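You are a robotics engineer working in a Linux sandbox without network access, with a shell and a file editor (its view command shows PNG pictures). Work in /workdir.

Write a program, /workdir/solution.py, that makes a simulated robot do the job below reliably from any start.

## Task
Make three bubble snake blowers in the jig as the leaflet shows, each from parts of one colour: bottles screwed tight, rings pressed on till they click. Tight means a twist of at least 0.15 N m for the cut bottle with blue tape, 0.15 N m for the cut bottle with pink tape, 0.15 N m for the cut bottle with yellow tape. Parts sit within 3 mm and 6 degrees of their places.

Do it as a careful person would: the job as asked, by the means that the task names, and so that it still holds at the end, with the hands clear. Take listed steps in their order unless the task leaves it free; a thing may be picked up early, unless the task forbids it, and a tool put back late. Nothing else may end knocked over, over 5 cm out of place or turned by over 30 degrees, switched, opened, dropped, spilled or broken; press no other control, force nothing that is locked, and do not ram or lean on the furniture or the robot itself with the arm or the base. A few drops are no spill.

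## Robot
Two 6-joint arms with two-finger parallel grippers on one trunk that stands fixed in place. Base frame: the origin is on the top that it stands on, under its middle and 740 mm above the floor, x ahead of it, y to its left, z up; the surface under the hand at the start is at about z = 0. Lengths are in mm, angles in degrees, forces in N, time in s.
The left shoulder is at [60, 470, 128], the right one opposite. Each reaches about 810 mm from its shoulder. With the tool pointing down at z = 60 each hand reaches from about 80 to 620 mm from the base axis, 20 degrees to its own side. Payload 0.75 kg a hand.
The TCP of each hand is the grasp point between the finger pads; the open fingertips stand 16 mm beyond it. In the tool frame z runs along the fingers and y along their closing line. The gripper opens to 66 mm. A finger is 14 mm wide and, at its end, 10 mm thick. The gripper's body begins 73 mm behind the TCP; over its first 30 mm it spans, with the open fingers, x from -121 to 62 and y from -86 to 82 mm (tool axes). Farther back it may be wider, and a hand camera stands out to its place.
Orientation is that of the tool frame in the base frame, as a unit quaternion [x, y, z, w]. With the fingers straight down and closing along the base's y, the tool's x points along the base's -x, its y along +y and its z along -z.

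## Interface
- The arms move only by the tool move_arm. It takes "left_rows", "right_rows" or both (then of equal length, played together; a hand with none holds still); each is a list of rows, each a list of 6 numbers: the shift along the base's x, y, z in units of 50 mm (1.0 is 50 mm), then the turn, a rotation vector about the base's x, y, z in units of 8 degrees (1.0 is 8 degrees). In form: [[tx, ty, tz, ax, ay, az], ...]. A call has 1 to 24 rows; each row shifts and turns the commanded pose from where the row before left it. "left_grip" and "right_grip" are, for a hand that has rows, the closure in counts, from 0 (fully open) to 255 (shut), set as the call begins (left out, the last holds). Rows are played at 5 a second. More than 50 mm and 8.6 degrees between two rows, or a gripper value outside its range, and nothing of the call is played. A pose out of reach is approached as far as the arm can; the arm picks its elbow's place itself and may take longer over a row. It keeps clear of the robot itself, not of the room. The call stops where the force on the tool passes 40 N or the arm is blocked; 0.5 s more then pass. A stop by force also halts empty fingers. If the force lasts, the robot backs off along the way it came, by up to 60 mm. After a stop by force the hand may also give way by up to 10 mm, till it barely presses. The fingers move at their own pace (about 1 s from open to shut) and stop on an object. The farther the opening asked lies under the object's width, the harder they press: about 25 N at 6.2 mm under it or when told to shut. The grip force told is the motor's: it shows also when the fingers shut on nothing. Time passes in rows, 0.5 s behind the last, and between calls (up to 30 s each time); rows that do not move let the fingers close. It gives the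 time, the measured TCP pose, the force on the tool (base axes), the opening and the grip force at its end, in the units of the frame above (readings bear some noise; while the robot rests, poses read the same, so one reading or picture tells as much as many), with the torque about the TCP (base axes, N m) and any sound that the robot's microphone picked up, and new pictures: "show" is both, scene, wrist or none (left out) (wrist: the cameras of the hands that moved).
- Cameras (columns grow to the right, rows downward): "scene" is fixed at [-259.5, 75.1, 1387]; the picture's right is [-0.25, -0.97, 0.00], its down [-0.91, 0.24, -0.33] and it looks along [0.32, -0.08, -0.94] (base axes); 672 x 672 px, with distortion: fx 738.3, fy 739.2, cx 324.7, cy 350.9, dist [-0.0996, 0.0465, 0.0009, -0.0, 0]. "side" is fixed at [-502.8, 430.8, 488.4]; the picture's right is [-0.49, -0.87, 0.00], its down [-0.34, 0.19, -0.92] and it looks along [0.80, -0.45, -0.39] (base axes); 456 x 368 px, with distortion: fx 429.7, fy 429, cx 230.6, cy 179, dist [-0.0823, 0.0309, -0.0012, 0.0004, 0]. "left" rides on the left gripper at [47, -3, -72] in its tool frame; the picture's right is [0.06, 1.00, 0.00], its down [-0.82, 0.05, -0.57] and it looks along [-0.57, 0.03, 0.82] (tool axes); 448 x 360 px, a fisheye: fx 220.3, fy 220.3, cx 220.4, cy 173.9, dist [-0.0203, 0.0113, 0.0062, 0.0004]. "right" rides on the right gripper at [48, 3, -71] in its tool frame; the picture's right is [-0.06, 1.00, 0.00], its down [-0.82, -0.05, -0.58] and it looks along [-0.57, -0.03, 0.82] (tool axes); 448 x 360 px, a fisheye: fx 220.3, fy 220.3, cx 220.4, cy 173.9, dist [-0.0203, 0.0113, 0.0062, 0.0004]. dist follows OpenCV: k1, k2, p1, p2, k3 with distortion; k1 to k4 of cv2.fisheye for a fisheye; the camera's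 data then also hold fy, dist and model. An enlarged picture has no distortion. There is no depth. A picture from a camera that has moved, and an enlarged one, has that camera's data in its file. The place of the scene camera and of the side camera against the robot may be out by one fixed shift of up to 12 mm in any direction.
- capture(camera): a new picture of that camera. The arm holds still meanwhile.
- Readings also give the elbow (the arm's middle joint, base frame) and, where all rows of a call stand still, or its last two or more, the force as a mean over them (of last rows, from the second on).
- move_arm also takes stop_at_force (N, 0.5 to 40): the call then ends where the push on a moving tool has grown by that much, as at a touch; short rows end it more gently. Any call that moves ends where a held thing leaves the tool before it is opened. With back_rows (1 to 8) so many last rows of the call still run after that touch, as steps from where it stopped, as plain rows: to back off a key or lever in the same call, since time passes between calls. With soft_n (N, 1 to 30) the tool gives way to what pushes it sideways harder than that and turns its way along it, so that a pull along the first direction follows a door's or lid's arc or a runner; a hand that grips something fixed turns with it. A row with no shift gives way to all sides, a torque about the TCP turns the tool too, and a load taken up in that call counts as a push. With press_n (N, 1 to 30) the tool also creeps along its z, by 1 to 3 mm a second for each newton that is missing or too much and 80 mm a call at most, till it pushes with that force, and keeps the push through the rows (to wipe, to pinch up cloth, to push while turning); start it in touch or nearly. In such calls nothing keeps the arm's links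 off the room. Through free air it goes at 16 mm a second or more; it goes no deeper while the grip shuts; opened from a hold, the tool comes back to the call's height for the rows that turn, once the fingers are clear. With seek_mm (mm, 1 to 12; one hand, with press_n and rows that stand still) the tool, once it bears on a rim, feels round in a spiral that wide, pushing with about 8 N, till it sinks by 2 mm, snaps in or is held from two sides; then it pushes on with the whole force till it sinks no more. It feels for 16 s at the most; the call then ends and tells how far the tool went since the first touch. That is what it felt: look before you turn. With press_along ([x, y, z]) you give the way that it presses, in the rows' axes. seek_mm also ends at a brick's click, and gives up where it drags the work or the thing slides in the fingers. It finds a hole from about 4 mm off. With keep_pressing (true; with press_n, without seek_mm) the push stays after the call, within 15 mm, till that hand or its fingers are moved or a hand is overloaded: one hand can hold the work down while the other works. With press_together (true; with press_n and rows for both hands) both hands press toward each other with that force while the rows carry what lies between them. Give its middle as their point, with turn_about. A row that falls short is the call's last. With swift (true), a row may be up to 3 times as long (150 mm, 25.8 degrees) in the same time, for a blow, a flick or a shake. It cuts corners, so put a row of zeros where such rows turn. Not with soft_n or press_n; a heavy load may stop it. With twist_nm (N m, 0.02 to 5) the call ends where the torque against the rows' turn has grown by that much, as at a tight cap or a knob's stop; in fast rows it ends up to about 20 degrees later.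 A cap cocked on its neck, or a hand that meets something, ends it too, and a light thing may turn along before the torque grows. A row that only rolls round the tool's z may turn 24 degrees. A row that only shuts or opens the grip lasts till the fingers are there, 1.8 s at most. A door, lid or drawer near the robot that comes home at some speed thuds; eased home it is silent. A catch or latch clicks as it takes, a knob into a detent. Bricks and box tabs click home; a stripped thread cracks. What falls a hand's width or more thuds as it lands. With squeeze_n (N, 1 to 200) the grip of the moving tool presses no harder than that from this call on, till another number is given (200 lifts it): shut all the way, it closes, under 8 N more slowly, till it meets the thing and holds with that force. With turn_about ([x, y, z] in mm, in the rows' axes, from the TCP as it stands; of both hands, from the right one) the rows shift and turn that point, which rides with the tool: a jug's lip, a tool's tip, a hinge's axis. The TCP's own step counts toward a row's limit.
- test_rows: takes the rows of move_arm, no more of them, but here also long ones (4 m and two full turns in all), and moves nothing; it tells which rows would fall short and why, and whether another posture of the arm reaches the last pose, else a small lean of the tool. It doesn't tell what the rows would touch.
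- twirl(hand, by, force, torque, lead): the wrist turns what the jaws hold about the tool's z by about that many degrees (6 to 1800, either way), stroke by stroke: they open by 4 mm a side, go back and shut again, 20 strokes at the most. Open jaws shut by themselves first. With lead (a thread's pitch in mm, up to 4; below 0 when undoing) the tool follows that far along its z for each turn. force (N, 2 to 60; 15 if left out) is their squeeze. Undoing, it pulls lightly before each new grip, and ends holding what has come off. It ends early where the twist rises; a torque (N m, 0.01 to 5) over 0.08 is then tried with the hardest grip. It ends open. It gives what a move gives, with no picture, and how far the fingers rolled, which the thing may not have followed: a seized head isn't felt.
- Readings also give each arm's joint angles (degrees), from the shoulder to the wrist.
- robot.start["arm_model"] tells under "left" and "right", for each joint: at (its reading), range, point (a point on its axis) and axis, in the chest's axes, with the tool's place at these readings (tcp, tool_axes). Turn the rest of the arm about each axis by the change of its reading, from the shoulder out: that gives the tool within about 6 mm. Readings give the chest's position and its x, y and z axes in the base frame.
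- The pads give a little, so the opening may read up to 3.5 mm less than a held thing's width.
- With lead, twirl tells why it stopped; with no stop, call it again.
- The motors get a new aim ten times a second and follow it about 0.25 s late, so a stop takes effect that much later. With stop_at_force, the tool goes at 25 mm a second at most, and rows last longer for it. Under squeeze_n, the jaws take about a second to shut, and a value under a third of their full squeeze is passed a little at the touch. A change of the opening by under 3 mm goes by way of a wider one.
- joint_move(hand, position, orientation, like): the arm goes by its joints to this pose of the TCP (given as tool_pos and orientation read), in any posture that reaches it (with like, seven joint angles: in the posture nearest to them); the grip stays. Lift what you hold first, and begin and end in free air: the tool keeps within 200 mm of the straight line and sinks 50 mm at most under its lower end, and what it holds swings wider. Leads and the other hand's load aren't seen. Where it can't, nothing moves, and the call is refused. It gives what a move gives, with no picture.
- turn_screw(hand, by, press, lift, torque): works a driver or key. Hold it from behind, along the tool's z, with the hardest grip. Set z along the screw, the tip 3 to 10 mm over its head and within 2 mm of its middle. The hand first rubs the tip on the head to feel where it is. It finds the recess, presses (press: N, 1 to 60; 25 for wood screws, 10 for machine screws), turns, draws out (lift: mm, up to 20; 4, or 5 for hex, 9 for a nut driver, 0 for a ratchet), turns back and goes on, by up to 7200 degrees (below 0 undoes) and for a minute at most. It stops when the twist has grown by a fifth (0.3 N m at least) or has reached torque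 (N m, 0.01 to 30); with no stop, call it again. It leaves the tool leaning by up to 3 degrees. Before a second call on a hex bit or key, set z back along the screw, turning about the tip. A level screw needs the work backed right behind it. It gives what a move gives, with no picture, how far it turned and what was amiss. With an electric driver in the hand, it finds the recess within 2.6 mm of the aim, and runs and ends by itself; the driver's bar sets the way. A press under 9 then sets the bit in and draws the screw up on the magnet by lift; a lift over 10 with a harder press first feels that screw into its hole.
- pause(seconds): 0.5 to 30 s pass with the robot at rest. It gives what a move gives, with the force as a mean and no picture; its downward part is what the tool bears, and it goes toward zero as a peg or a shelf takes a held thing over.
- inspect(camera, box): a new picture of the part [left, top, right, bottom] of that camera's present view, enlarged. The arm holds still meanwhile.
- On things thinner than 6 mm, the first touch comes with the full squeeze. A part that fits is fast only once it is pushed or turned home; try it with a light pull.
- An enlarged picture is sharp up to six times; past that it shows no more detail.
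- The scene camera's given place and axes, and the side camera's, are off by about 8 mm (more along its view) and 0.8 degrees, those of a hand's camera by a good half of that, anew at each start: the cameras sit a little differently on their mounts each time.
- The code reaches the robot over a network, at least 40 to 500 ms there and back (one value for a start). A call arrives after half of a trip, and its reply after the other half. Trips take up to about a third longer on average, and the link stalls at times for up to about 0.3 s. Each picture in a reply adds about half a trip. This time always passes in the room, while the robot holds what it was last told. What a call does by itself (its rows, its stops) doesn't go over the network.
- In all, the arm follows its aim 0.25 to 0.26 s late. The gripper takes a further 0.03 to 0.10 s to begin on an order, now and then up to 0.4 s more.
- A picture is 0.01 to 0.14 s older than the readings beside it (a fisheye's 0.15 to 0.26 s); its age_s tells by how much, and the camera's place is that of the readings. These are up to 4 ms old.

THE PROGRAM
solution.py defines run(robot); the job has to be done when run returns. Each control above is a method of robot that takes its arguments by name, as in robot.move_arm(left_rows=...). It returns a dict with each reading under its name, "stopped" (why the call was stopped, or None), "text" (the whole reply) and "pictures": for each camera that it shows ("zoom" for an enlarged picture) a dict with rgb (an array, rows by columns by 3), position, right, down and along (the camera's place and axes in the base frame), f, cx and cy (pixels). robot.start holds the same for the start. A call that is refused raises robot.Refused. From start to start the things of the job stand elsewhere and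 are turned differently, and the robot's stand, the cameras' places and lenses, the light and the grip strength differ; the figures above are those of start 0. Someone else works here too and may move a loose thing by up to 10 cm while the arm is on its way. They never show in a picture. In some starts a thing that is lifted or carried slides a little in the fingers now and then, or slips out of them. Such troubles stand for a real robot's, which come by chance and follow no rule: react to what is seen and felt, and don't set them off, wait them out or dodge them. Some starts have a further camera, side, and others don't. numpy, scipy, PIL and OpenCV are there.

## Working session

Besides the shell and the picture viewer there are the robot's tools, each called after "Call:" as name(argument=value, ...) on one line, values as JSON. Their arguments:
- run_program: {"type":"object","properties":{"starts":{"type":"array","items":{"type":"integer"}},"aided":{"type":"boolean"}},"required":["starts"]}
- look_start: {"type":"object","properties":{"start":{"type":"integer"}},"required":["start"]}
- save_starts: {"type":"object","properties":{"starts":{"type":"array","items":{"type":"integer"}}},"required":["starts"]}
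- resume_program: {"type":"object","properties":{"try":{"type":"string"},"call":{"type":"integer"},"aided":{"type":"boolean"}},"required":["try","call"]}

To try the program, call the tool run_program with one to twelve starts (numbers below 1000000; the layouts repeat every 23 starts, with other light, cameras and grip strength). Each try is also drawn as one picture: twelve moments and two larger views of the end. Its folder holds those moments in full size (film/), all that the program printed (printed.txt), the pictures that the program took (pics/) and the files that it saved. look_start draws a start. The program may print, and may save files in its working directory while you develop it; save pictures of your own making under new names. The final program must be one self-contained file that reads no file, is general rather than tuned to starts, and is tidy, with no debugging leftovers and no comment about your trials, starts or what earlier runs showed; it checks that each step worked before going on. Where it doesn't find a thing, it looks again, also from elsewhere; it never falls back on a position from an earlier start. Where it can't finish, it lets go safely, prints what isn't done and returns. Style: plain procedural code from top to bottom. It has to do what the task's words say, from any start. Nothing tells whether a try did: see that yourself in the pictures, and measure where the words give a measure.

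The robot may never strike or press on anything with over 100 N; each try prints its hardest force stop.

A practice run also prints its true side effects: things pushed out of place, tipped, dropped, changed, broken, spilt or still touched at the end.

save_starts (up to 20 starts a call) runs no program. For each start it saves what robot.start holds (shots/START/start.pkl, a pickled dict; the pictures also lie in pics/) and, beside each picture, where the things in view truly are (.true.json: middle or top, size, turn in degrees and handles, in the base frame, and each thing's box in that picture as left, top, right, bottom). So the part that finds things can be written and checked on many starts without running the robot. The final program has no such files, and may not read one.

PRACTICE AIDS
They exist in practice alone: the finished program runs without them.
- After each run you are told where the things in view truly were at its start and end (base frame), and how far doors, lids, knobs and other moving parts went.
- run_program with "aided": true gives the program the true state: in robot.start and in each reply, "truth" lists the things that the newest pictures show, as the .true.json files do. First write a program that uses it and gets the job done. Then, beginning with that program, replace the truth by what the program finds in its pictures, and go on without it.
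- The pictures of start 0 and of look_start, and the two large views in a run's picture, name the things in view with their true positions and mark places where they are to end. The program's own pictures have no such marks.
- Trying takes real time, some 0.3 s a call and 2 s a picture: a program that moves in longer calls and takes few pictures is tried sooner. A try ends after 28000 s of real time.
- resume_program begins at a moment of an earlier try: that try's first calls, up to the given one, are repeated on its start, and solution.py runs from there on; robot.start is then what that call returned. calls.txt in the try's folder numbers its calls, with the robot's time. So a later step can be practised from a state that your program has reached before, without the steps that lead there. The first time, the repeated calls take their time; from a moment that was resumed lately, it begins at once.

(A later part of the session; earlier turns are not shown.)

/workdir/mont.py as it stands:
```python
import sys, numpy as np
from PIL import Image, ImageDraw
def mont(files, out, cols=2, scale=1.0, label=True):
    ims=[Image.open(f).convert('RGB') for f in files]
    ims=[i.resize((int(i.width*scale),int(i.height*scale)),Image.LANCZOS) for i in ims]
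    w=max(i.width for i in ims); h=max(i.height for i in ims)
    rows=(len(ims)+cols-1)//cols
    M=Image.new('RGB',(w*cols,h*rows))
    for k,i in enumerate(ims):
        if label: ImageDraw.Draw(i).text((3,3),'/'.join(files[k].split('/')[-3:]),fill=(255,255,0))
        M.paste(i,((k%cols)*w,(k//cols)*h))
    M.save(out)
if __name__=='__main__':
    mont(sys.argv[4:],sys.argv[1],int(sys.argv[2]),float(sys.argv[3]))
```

View /workdir/tmp/a.png

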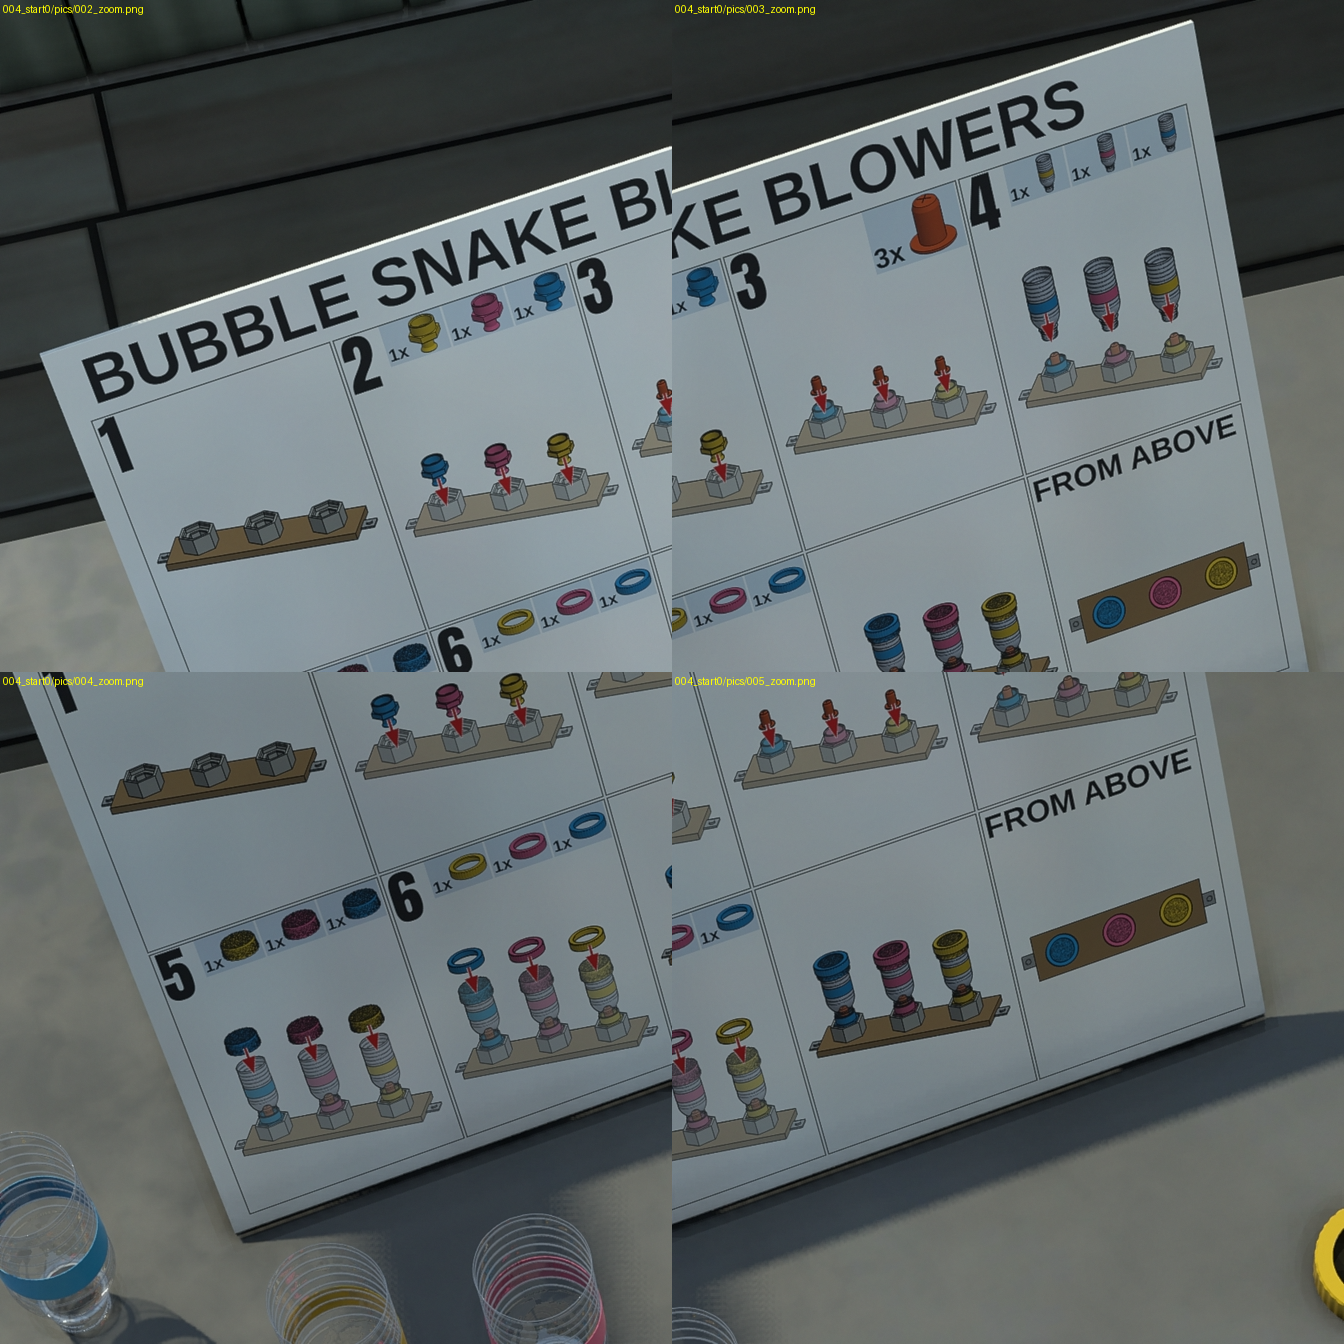

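View /workdir/tmp/b.png

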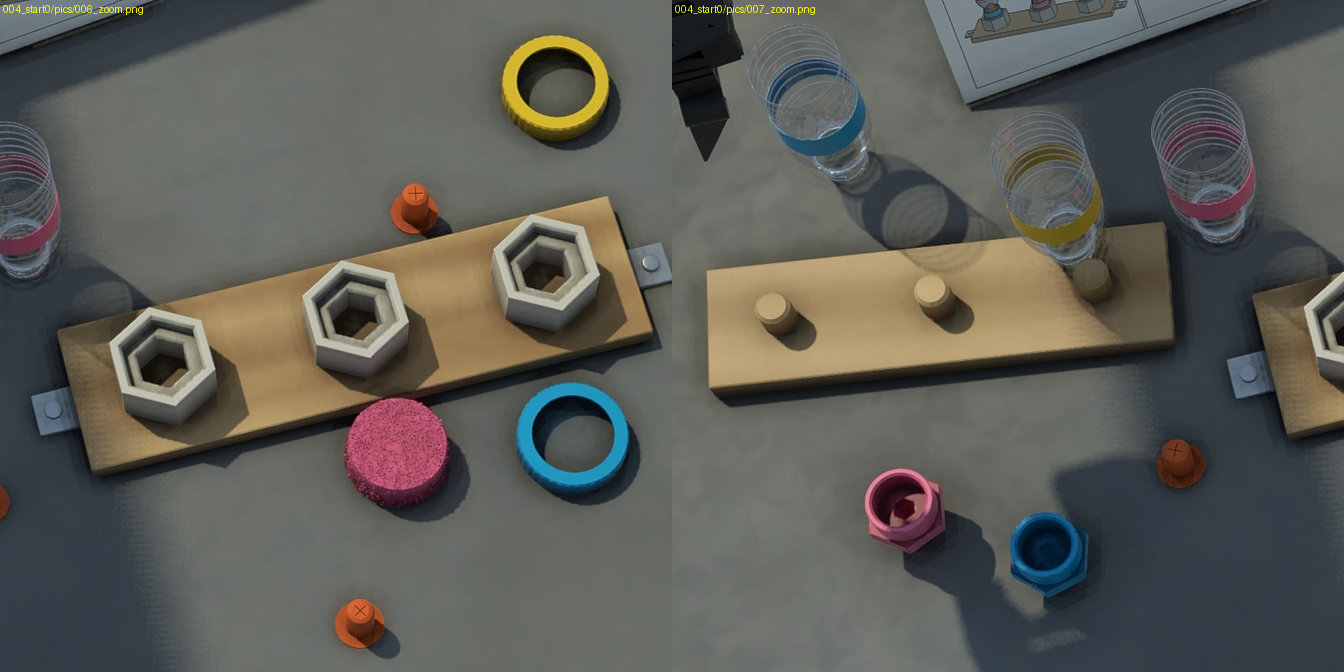

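View /workdir/tmp/c.png

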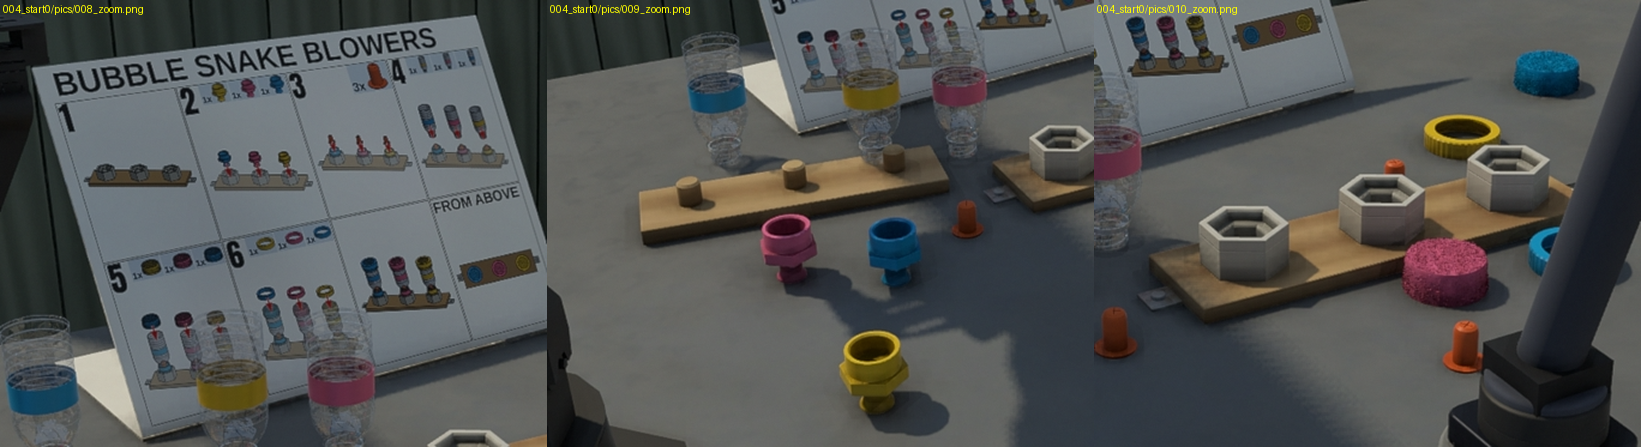

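```bash
cd /workdir; python3 mont.py tmp/a.png 3 0.9 $(for i in 1 2 3 4 5 6; do echo shots/$i/pics/000_scene.png; done); python3 mont.py tmp/b.png 3 0.9 $(for i in 7 8 9 10 11 12; do echo shots/$i/pics/000_scene.png; done)
python3 - <<'EOF'
import json,pickle,numpy as np
for i in range(24):
    s=pickle.load(open(f'shots/{i}/start.pkl','rb'))
    th={}
    for c in ['scene','left','right','side']:
        try: t=json.load(open(f'shots/{i}/pics/000_{c}.true.json'))['things']
        except: continue
        for x in t: th[(x['name'],tuple(x['centre']))]=x
    print(i,list(s['pictures']), s['pictures']['scene']['position'], s['left_tool_pos'], s['right_tool_pos'], len(th))
    print('   ', '; '.join(f"{k[0].replace('cut bottle with ','').replace(' clamp','').replace(' terry','').replace('mouthpiece','mp').replace('one-way ','')} {int(k[1][0])},{int(k[1][1])},{int(k[1][2])}"+(f" T{v['tilt']}" if v['tilt'] else '') for k,v in sorted(th.items(), key=lambda kv:kv[0][0].split()[-1])))
EOF
```

```text
0 ['scene', 'right', 'left', 'side'] [-259.5   75.1 1387. ] [389.4, 319.4, 246.8] [347.2, -64.4, 223.0] 16
    peg board 384,220,17; blue hood 492,-384,11; pink hood 233,-104,11; yellow hood 269,-562,11; blue mp 224,190,22; pink mp 267,257,22; yellow mp 92,251,22; blue ring 217,-196,7; pink ring 184,-377,7; yellow ring 420,-247,7; blue tape 488,256,58; pink tape 397,62,58; yellow tape 398,143,72; valve 369,-151,13; valve 148,-60,13; valve 264,114,13
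1 ['scene', 'right', 'left', 'side'] [  96.1 -308.5 1124.3] [348.2, 52.9, 223.6] [433.9, -402.1, 247.0] 16
    peg board 415,190,17; blue hood 154,-590,11; pink hood 446,-18,11; yellow hood 147,-236,11; blue mp 175,54,22; pink mp 580,142,22; yellow mp 225,-140,22; blue ring 442,-455,7; pink ring 428,-336,7; yellow ring 397,-207,7; blue tape 390,-295,30 T72; pink tape 451,361,58; yellow tape 259,333,58; valve 254,256,13; valve 40,110,13; valve 371,-5,13
2 ['scene', 'right', 'left', 'side'] [ 616.1 -131.9 1436.4] [379.4, 248.0, 224.7] [284.3, -50.3, 273.4] 16
    peg board 415,390,17; blue hood 211,-27,11; pink hood 440,-137,11; yellow hood 218,-198,11; blue mp 142,155,22; pink mp 166,233,22; yellow mp 233,152,22; blue ring 434,-246,7; pink ring 274,-294,7; yellow ring 216,-444,7; blue tape 364,-33,58; pink tape 362,118,58; yellow tape 233,316,58; valve 342,324,13; valve 206,528,13; valve 262,525,13
3 ['scene', 'right', 'left', 'side'] [  52.3  -40.9 1124.5] [370.2, 369.1, 286.4] [396.7, -470.5, 280.4] 16
    peg board 426,241,17; blue hood 281,-516,11; pink hood 159,19,11; yellow hood 188,-226,11; blue mp 272,294,22; pink mp 166,385,22; yellow mp 155,217,22; blue ring 426,-188,7; pink ring 326,-406,7; yellow ring 140,-83,7; blue tape 156,160,24 T90; pink tape 344,366,58; yellow tape 305,250,24 T90; valve 93,315,13; valve 215,132,13; valve 380,-6,13
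4 ['scene', 'right', 'left', 'side'] [ -71.8   -6.5 1149.8] [339.1, 96.7, 223.9] [292.7, -197.5, 281.1] 16
    peg board 415,290,17; blue hood 207,-151,11; pink hood 416,-133,11; yellow hood 250,-507,11; blue mp 167,-47,22; pink mp 116,91,22; yellow mp 356,159,20 T98; blue ring 435,10,7; pink ring 249,-389,7; yellow ring 114,-153,7; blue tape 246,10,58; pink tape 199,385,58; yellow tape 391,89,58; valve 41,181,13; valve 215,515,13; valve 222,222,13
5 ['scene', 'right', 'left', 'side'] [ -40.5 -165.1 1189.9] [288.1, 14.1, 222.9] [305.6, -286.1, 317.2] 16
    peg board 323,259,17; blue hood 331,-416,11; pink hood 102,-599,11; yellow hood 216,-227,11; blue mp 240,-24,22; pink mp 86,-11,22; yellow mp 223,146,22; blue ring 438,-311,7; pink ring 439,-485,7; yellow ring 116,-183,7; blue tape 366,-194,58; pink tape 200,288,58; yellow tape 348,261,72; valve 244,80,13; valve 555,301,13; valve 79,102,13
6 ['scene', 'right', 'left', 'side'] [-133.6 -417.5 1372.5] [323.7, 138.5, 224.3] [327.9, -129.9, 224.4] 16
    peg board 415,240,17; blue hood 83,-334,11; pink hood 152,-120,11; yellow hood 250,-536,11; blue mp 185,12,22; pink mp 206,204,22; yellow mp 551,238,22; blue ring 464,-91,7; pink ring 433,-386,7; yellow ring 392,-276,7; blue tape 414,50,58; pink tape 329,-92,70; yellow tape 132,184,58; valve 229,370,13; valve 177,265,13; valve 81,7,13
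7 ['scene', 'right', 'left', 'side'] [-190.1   16.  1379.4] [319.5, 149.9, 276.5] [327.0, -132.9, 246.1] 16
    peg board 415,290,17; blue hood 194,-229,11; pink hood 191,-58,11; yellow hood 189,-365,11; blue mp 266,396,22; pink mp 228,110,22; yellow mp 386,25,22; blue ring 339,-294,7; pink ring 395,-423,7; yellow ring 451,-244,7; blue tape 447,-139,58; pink tape 194,272,58; yellow tape 265,286,24 T90; valve 459,100,13; valve 596,333,13; valve 110,109,13
8 ['scene', 'right', 'left', 'side'] [ -14.4  -18.1 1520.6] [378.0, 245.8, 224.7] [345.4, -75.1, 244.6] 16
    peg board 414,196,17; blue hood 95,-73,11; pink hood 206,34,11; yellow hood 188,-380,11; blue mp 199,318,22; pink mp 332,198,22; yellow mp 343,404,22; blue ring 227,-199,7; pink ring 360,-568,7; yellow ring 380,-154,7; blue tape 134,127,58; pink tape 224,233,58; yellow tape 362,103,58; valve 528,73,13; valve 334,318,13; valve 272,117,13
9 ['scene', 'right', 'left', 'side'] [-147.8 -153.5 1377.1] [344.4, 73.0, 223.0] [358.9, -212.3, 225.2] 16
    peg board 391,184,17; blue hood 107,-292,11; pink hood 221,-157,11; yellow hood 450,-251,11; blue mp 176,-41,22; pink mp 92,16,22; yellow mp 196,293,22; blue ring 191,-447,7; pink ring 327,-370,7; yellow ring 127,-200,7; blue tape 461,-6,58; pink tape 366,-39,58; yellow tape 518,122,24 T90; valve 363,-167,13; valve 583,151,13; valve 249,110,13
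10 ['scene', 'right', 'left', 'side'] [-220.2  116.3 1452.5] [319.5, 375.7, 279.3] [289.1, -9.9, 223.1] 16
    peg board 415,290,17; blue hood 136,-145,11; pink hood 143,101,11; yellow hood 88,-233,11; blue mp -2,131,22; pink mp 154,305,22; yellow mp 218,462,22; blue ring 246,-450,7; pink ring 373,-357,7; yellow ring 440,-198,7; blue tape 395,87,58; pink tape 367,465,58; yellow tape 232,288,58; valve 485,96,13; valve 240,36,13; valve 509,285,13
11 ['scene', 'right', 'left', 'side'] [-138.2 -315.9 1407.1] [313.7, 365.3, 285.0] [395.8, -470.1, 203.7] 16
    peg board 440,319,17; blue hood 185,-189,11; pink hood 145,-2,11; yellow hood 234,-418,11; blue mp 299,318,22; pink mp 225,496,22; yellow mp 245,407,22; blue ring 46,-281,7; pink ring 407,-257,7; yellow ring 325,-426,7; blue tape 269,-41,70; pink tape 438,-58,58; yellow tape 469,346,72; valve 374,23,13; valve 443,16,13; valve 245,103,13
12 ['scene', 'right', 'left', 'side'] [ -29.5   57.  1173.7] [283.1, 211.7, 321.7] [288.6, -4.7, 223.1] 16
    peg board 415,290,17; blue hood 17,-188,11; pink hood 162,-160,11; yellow hood 296,-399,11; blue mp 237,436,22; pink mp 287,194,22; yellow mp 91,36,22; blue ring 274,-240,7; pink ring 299,-525,7; yellow ring 414,-163,7; blue tape 458,452,58; pink tape 438,33,58; yellow tape 488,270,58; valve 13,299,13; valve 385,109,13; valve 89,213,13
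13 ['scene', 'right', 'left', 'side'] [-102.6 -521.2 1457.6] [338.5, 245.5, 275.6] [345.9, -69.0, 223.1] 16
    peg board 415,190,17; blue hood 388,-321,11; pink hood 211,-113,11; yellow hood 248,-590,11; blue mp 517,365,22; pink mp 137,312,22; yellow mp 536,207,22; blue ring 367,-547,7; pink ring 149,-261,7; yellow ring 258,-356,7; blue tape 340,-153,70; pink tape 446,31,24 T90; yellow tape 147,209,58; valve 240,90,13; valve 98,-91,13; valve 395,368,13
14 ['scene', 'right', 'left', 'side'] [ -62.  -157.8 1114.4] [425.8, 314.9, 224.1] [282.6, -58.2, 267.2] 16
    peg board 415,290,17; blue hood 121,-175,11; pink hood 505,-233,11; yellow hood 207,-294,11; blue mp 406,489,22; pink mp 451,100,22; yellow mp 157,310,22; blue ring 431,-8,7; pink ring 334,-459,7; yellow ring 221,-145,7; blue tape 210,-20,58; pink tape 201,128,58; yellow tape 410,263,72; valve 249,236,13; valve 288,293,13; valve 236,496,13
15 ['scene', 'right', 'left', 'side'] [ -64.8  220.1 1528.9] [342.7, 239.4, 265.1] [346.1, -66.5, 223.0] 16
    peg board 415,290,17; blue hood 254,-346,11; pink hood 216,-125,11; yellow hood 173,-247,11; blue mp 445,68,22; pink mp 236,364,22; yellow mp 44,309,22; blue ring 330,-543,7; pink ring 539,-419,7; yellow ring 318,-239,7; blue tape 325,43,70; pink tape 334,391,58; yellow tape 260,294,24 T90; valve 461,472,13; valve 292,490,13; valve 534,368,13
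16 ['scene', 'right', 'left', 'side'] [-180.  -391.9 1356.6] [324.1, 138.2, 224.4] [329.2, -127.2, 224.2] 16
    peg board 365,240,17; blue hood 147,-149,11; pink hood 14,-115,11; yellow hood 449,-400,11; blue mp 202,269,22; pink mp 163,-4,22; yellow mp 376,-111,22; blue ring 334,-371,7; pink ring 228,-496,7; yellow ring 229,-291,7; blue tape 290,348,58; pink tape 342,86,58; yellow tape 219,181,58; valve 180,106,13; valve 125,262,13; valve 454,239,13
17 ['scene', 'right', 'left', 'side'] [  75.6  -35.7 1129.8] [335.8, 248.9, 225.3] [347.6, -60.6, 223.2] 16
    peg board 415,290,17; blue hood 111,-334,11; pink hood 233,-98,11; yellow hood 233,-198,11; blue mp 203,447,22; pink mp 186,91,22; yellow mp 393,61,22; blue ring 426,-137,7; pink ring 322,-451,7; yellow ring 428,-247,7; blue tape 191,293,58; pink tape 268,25,70; yellow tape 474,145,58; valve 313,283,13; valve 143,171,13; valve 235,177,13
18 ['scene', 'right', 'left', 'side'] [  29.7 -321.2 1126.9] [296.7, 192.0, 276.6] [344.2, -77.9, 222.9] 16
    peg board 422,232,17; blue hood 391,-437,11; pink hood 287,-454,11; yellow hood 141,-202,11; blue mp 339,79,22; pink mp 306,415,22; yellow mp 447,-20,22; blue ring 333,-573,7; pink ring 233,-108,7; yellow ring 531,-476,7; blue tape 199,40,58; pink tape 217,381,58; yellow tape 474,320,58; valve 123,137,13; valve 432,72,13; valve 239,265,13
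19 ['scene', 'right', 'left', 'side'] [-119.9   89.  1486.5] [291.2, 300.6, 306.9] [397.0, -469.9, 300.6] 16
    peg board 420,328,17; blue hood 178,-37,11; pink hood 517,-133,11; yellow hood 491,-258,11; blue mp 104,60,22; pink mp 335,219,22; yellow mp 168,186,22; blue ring 397,-16,7; pink ring 154,-194,7; yellow ring 323,-248,7; blue tape 495,237,50 T48; pink tape 217,443,58; yellow tape 490,480,58; valve 145,294,13; valve 408,523,13; valve 316,418,13
20 ['scene', 'right', 'left', 'side'] [ -20.   193.1 1158.2] [303.7, 425.3, 329.0] [395.3, -469.5, 203.8] 16
    peg board 379,291,17; blue hood 181,-39,11; pink hood 422,-126,11; yellow hood 445,-477,11; blue mp 515,316,22; pink mp 236,405,22; yellow mp 93,263,22; blue ring 296,-474,7; pink ring 89,-142,7; yellow ring 298,-297,7; blue tape 231,199,24 T90; pink tape 347,289,72; yellow tape 483,442,58; valve 252,267,13; valve 366,120,13; valve 216,97,13
21 ['scene', 'right', 'left', 'side'] [ -12.5 -368.5 1142.4] [319.6, 148.9, 224.7] [342.5, -84.3, 223.1] 16
    peg board 356,204,17; blue hood 202,-459,11; pink hood 138,-614,11; yellow hood 349,-495,11; blue mp 236,19,22; pink mp 150,333,22; yellow mp 178,-207,22; blue ring 548,-397,7; pink ring 462,-251,7; yellow ring 339,-343,7; blue tape 305,435,24 T90; pink tape 497,240,58; yellow tape 443,66,58; valve 360,-208,13; valve 161,179,13; valve 176,115,13
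22 ['scene', 'right', 'left', 'side'] [ -94.9 -167.6 1461.7] [315.8, 448.2, 267.3] [395.7, -469.0, 203.3] 16
    peg board 415,390,17; blue hood 362,-327,11; pink hood 449,-158,11; yellow hood 157,-52,11; blue mp 535,416,22; pink mp 241,402,22; yellow mp 321,625,22; blue ring 255,-250,7; pink ring 145,-308,7; yellow ring 415,22,7; blue tape 251,305,58; pink tape 189,209,58; yellow tape 299,498,58; valve 491,199,13; valve 135,343,13; valve 596,464,13
23 ['scene', 'right', 'left', 'side'] [-298.7   32.  1385.2] [332.8, 299.5, 288.7] [349.0, -55.0, 223.3] 16
    peg board 384,220,17; blue hood 492,-384,11; pink hood 233,-104,11; yellow hood 269,-562,11; blue mp 224,190,22; pink mp 267,257,22; yellow mp 92,251,22; blue ring 217,-196,7; pink ring 184,-377,7; yellow ring 420,-247,7; blue tape 488,256,58; pink tape 397,62,58; yellow tape 398,143,72; valve 369,-151,13; valve 148,-60,13; valve 264,114,13
```

View /workdir/tmp/a.png

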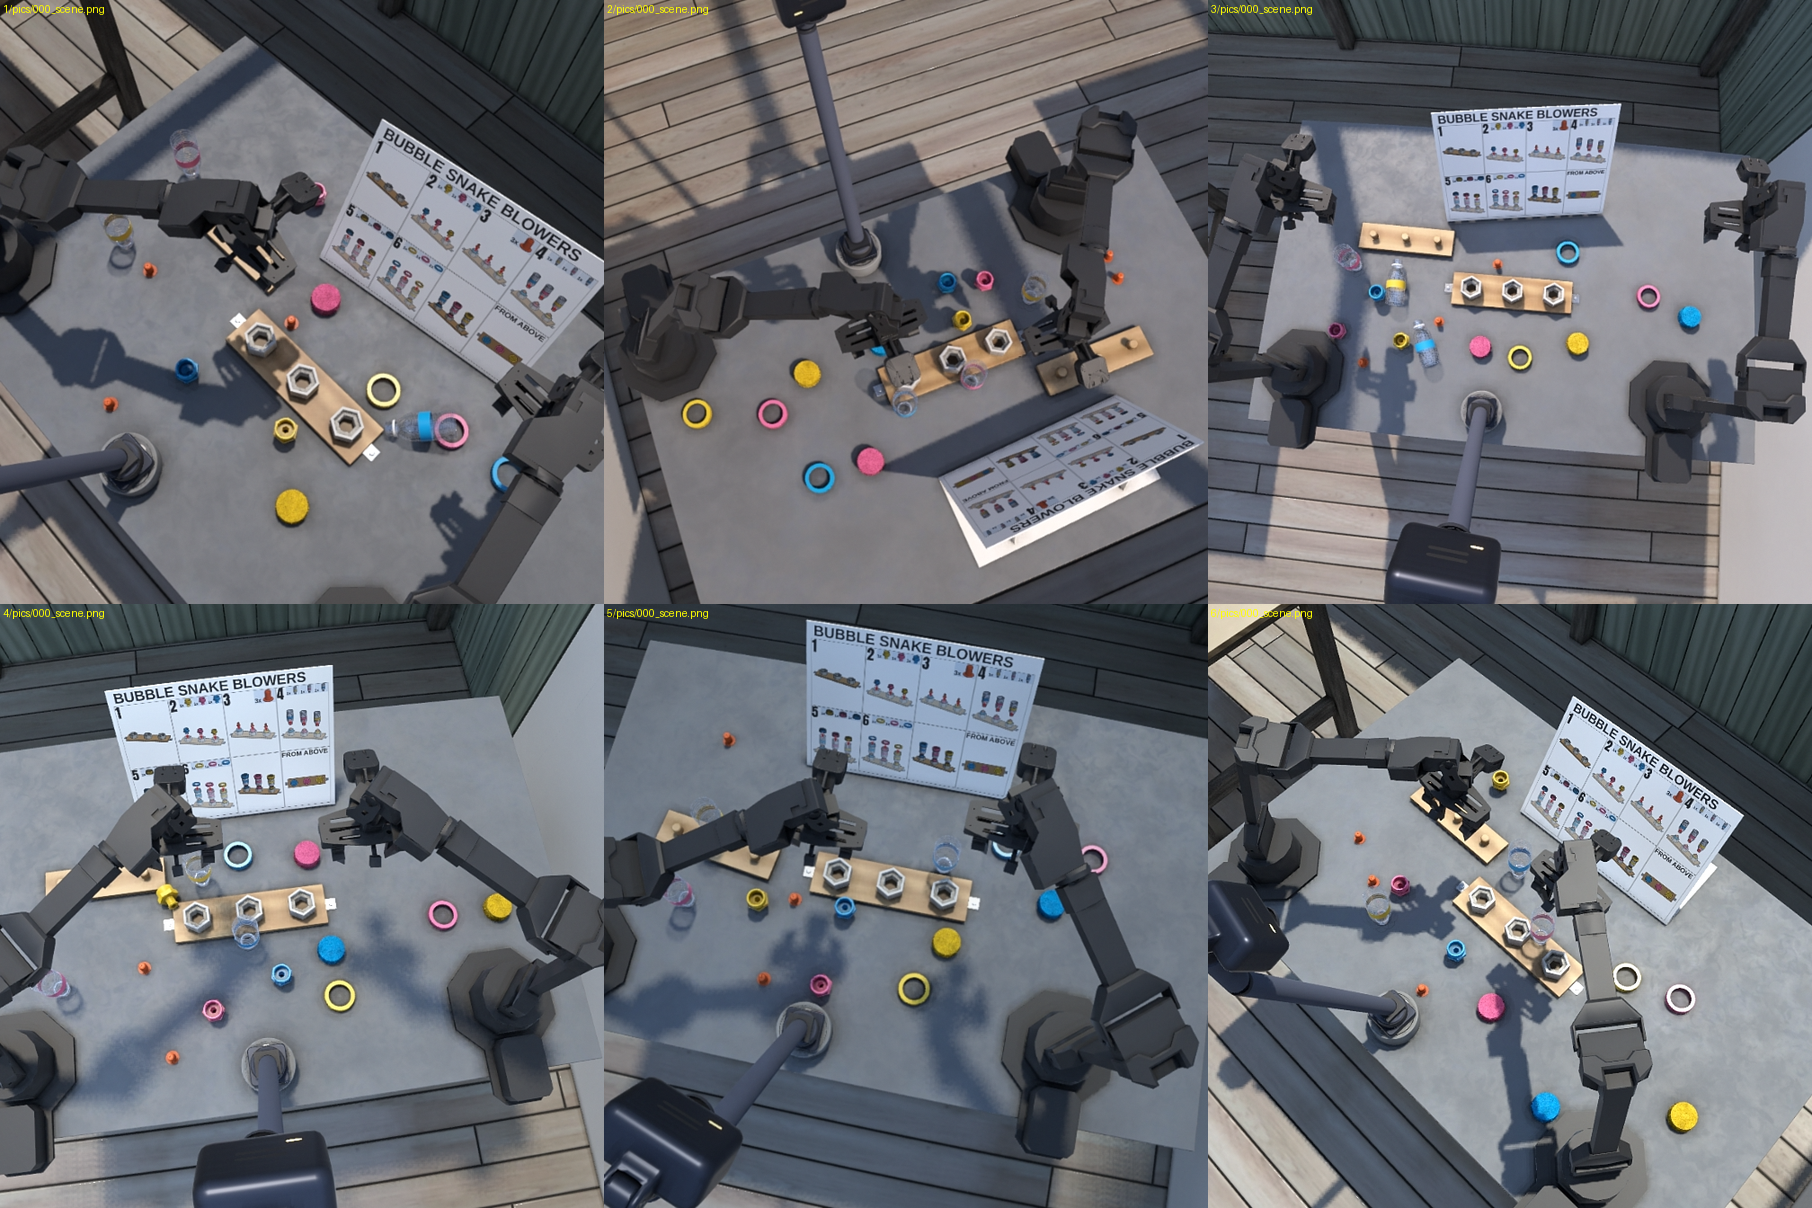

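View /workdir/tmp/b.png

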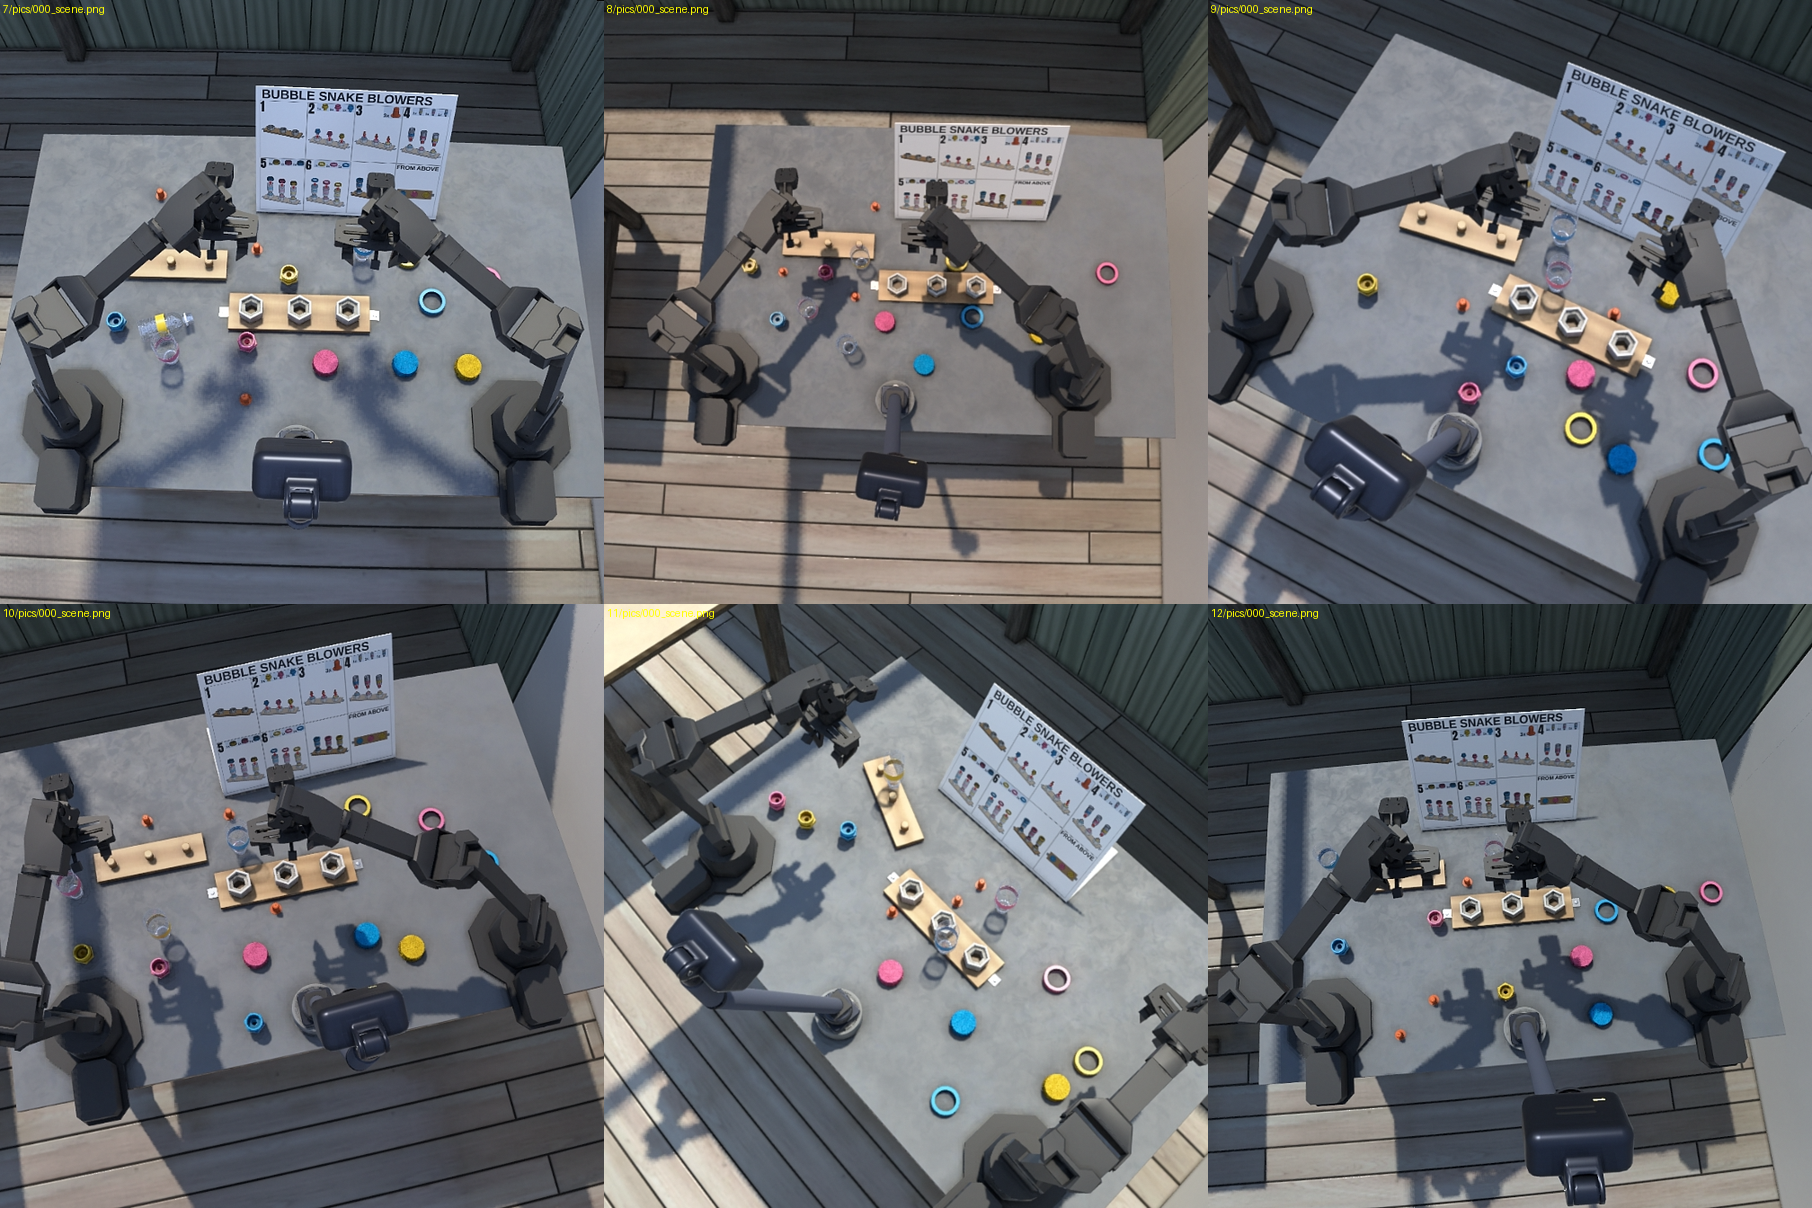

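```bash
cd /workdir; cat > solution.py <<'EOF'
import numpy as np, time, pickle, os
from scipy.spatial.transform import Rotation as Rot
def run(robot):
    print(os.getcwd(), os.cpu_count(), os.listdir('.'), os.path.exists('/workdir/mont.py'))
    log=[]
    def mv(tag, **k):
        t=time.time(); r=robot.move_arm(**k)
        h='left' if 'left_rows' in k else 'right'
        print(tag, 'real %.2f'%(time.time()-t), 't',r['t'], r[h+'_tool_pos'], np.round((Rot.from_quat(r[h+'_orientation'])*Rot.from_quat([0,1,0,0]).inv()).as_rotvec(degrees=True),2), r[h+'_contact_force'], r[h+'_joint angles'], r['stopped'])
        return r
    Z=[0]*6
    mv('zero',right_rows=[Z]*2)
    mv('up60',right_rows=[[0,0,.6,0,0,0]]*2)
    mv('zero',right_rows=[Z]*2)
    mv('zero',right_rows=[Z]*2)
    mv('dn60',right_rows=[[0,0,-.6,0,0,0]]*2)
    mv('zero',right_rows=[Z]*2)
    for i in range(6): mv('x+1',right_rows=[[0.02,0,0,0,0,0]])
    for i in range(6): mv('x-1',right_rows=[[-0.02,0,0,0,0,0]])
    for i in range(6): mv('y+1',right_rows=[[0,0.02,0,0,0,0]])
    for i in range(6): mv('y-1',right_rows=[[0,-0.02,0,0,0,0]])
    for i in range(6): mv('z+1',right_rows=[[0,0,0.02,0,0,0]])
    for i in range(6): mv('z-1',right_rows=[[0,0,-0.02,0,0,0]])
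    mv('dn100',right_rows=[[0,0,-.5,0,0,0]]*4)
    t=time.time(); r=robot.capture(camera='right'); print('cap',time.time()-t, r.keys())
    t=time.time(); r=robot.inspect(camera='right',box=[100,0,348,200]); print('insp',time.time()-t, r['text'], {k:v for k,v in r['pictures']['zoom'].items() if k!='rgb'})
    t=time.time(); r=robot.inspect(camera='right',box=[0,0,448,360]); print('insp',time.time()-t, r['text'], {k:v for k,v in r['pictures']['zoom'].items() if k!='rgb'})
    t=time.time(); r=robot.inspect(camera='right',box=[0,0,120,100]); print('insp',time.time()-t, r['text'], {k:v for k,v in r['pictures']['zoom'].items() if k!='rgb'})
    t=time.time(); r=robot.capture(camera='scene'); print('cap',time.time()-t)
    t=time.time(); r=robot.inspect(camera='side',box=[180,80,340,240]); print('insp',time.time()-t)
    r=mv('shut',right_rows=[Z], right_grip=255, show='wrist'); print(r['text'])
    r=mv('half',right_rows=[Z], right_grip=128, show='wrist'); print(r['right_gripper_width'])
    print(robot.test_rows(right_rows=[[0,8,0,0,0,0]])['text'])
EOF
```

```text
(no output)
```

Call:
run_program(starts=[0])

```text
start 0: the program ran to its end; ended at 42 s after 52 calls; force stops 0; side effects: none; picture: runs/005_start0/film.png
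truly, at the start (base frame, mm): blue mouthpiece middle [224.0, 190.0, 22.0], turned -105.0 degrees; one-way valve middle [369.0, -151.0, 13.0], turned 167.0 degrees; blue terry hood middle [492.0, -384.0, 11.0], turned -91.0 degrees; pink mouthpiece middle [267.0, 257.0, 22.0], turned -156.0 degrees; one-way valve middle [148.0, -60.0, 13.0], turned 31.0 degrees; pink terry hood middle [233.0, -104.0, 11.0], turned -154.0 degrees; yellow mouthpiece middle [92.0, 251.0, 22.0], turned -29.0 degrees; one-way valve middle [264.0, 114.0, 13.0], turned -115.0 degrees; yellow terry hood middle [269.0, -562.0, 11.0], turned 32.0 degrees; cut bottle with blue tape middle [488.0, 256.0, 58.0], turned 62.0 degrees; blue clamp ring middle [217.0, -196.0, 7.0], turned -90.0 degrees; cut bottle with pink tape middle [397.0, 62.0, 58.0], turned 50.0 degrees; pink clamp ring middle [184.0, -377.0, 7.0], turned 130.0 degrees; cut bottle with yellow tape middle [398.0, 143.0, 72.0], turned -126.0 degrees; yellow clamp ring middle [420.0, -247.0, 7.0], turned 65.0 degrees; peg board middle [384.0, 220.0, 17.0], turned -98.0 degrees
truly, at the end (base frame, mm): blue mouthpiece middle [224.0, 190.0, 22.0], turned -105.0 degrees; one-way valve middle [369.0, -151.0, 13.0], turned 167.0 degrees; blue terry hood middle [492.0, -384.0, 11.0], turned -91.0 degrees; pink mouthpiece middle [267.0, 257.0, 22.0], turned -156.0 degrees; one-way valve middle [148.0, -60.0, 13.0], turned 31.0 degrees; pink terry hood middle [233.0, -104.0, 11.0], turned -154.0 degrees; yellow mouthpiece middle [92.0, 251.0, 22.0], turned -29.0 degrees; one-way valve middle [264.0, 114.0, 13.0], turned -115.0 degrees; yellow terry hood middle [269.0, -562.0, 11.0], turned 32.0 degrees; cut bottle with blue tape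 middle [488.0, 256.0, 58.0], turned 62.0 degrees; blue clamp ring middle [217.0, -196.0, 7.0], turned -90.0 degrees; cut bottle with pink tape middle [397.0, 62.0, 58.0], turned 50.0 degrees; pink clamp ring middle [184.0, -377.0, 7.0], turned 130.0 degrees; cut bottle with yellow tape middle [398.0, 143.0, 72.0], turned -126.0 degrees; yellow clamp ring middle [420.0, -247.0, 7.0], turned 65.0 degrees; peg board middle [384.0, 220.0, 17.0], turned -98.0 degrees
3, 206.1] [-1.15  0.8   0.11] [7.0, 11.1, 5.5] [54.7, 31.5, 0.0, 48.3, 0.0, 101.6, 54.6] None
dn100 real 1.19 t 37.5 [346.2, -65.6, 110.2] [-0.92  0.69  0.  ] [6.0, 5.9, 1.8] [54.7, 30.4, 0.0, 68.6, 0.0, 82.2, 54.7] None
cap 1.4401054382324219 dict_keys(['stopped', 'text', 'taken', 'pictures'])
insp 1.1613268852233887 1.19 times; it has an f, cx and cy of its own {'position': array([298.4, -61.6, 181.9]), 'right': array([ 0.059 ,  0.9981, -0.0177]), 'down': array([ 0.8237, -0.0387,  0.5658]), 'along': array([ 0.5641, -0.0479, -0.8244]), 'f': 262.6, 'cx': 215.1, 'cy': 364.6, 'age_s': 0.184}
insp 0.9337637424468994 0.47 times; it has an f, cx and cy of its own {'position': array([298.4, -61.6, 181.9]), 'right': array([ 0.059 ,  0.9981, -0.0177]), 'down': array([ 0.8237, -0.0387,  0.5658]), 'along': array([ 0.5641, -0.048 , -0.8244]), 'f': 104.4, 'cx': 223.8, 'cy': 223.8, 'age_s': 0.177}
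insp 1.1135656833648682 1.15 times; it has an f, cx and cy of its own {'position': array([298.4, -61.6, 181.8]), 'right': array([ 0.059 ,  0.9981, -0.0178]), 'down': array([ 0.8237, -0.0386,  0.5658]), 'along': array([ 0.5641, -0.048 , -0.8244]), 'f': 253.7, 'cx': 543.9, 'cy': 543.9, 'age_s': 0.17}
cap 1.5186855792999268
insp 0.7246952056884766
shut real 2.16 t 40.1 [345.8, -66.1, 108.1] [-1.03  0.69 -0.11] [3.1, 4.2, 0.2] [54.7, 30.4, 0.0, 69.0, 0.0, 81.8, 54.7] None
t: 40.1
left_tool_pos: [389.2, 319.6, 247.1]
left_orientation: [0.001, 1.0, 0.005, -0.006]
left_contact_force: [-0.2, -0.3, 0.0]
left_mean force: [0.13, 0.07, 0.04]
left_ft_torque: [-0.01, 0.05, -0.02]
left_gripper_width: 66.1
left_grip_force: 0.1
left_joint angles: [24.7, 1.1, 0.0, 85.0, -0.3, 94.7, 24.5]
left_elbow: [119.5, 441.2, 426.9]
right_tool_pos: [345.8, -66.1, 108.1]
right_orientation: [0.001, 1.0, -0.009, -0.006]
right_contact_force: [3.1, 4.2, 0.2]
right_mean force: [4.48, 5.93, 0.36]
right_ft_torque: [0.06, -0.03, 0.01]
right_gripper_width: 0.1
right_grip_force: 20.5
right_joint angles: [54.7, 30.4, 0.0, 69.0, 0.0, 81.8, 54.7]
right_elbow: [179.1, -303.8, 355.5]
right joints allow a turn about the tool's z of: [120.0, -230.0]
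chest position: [0.0, 0.0, 128.0]
chest axes: [[1.0, 0.0, 0.0], [0.0, 1.0, 0.0], [0.0, 0.0, 1.0]]
half real 1.73 t 41.4 [345.7, -66.1, 108.2] [-1.03  0.69 -0.11] [2.8, 3.1, -0.5] [54.7, 30.3, 0.0, 69.0, 0.0, 81.8, 54.7] None
33.2
right hand would fall short: row 1 (row 1: the arm is stretched; short by 305.0 mm and 0.0 degrees; no clear posture reaches the last pose from here)
```

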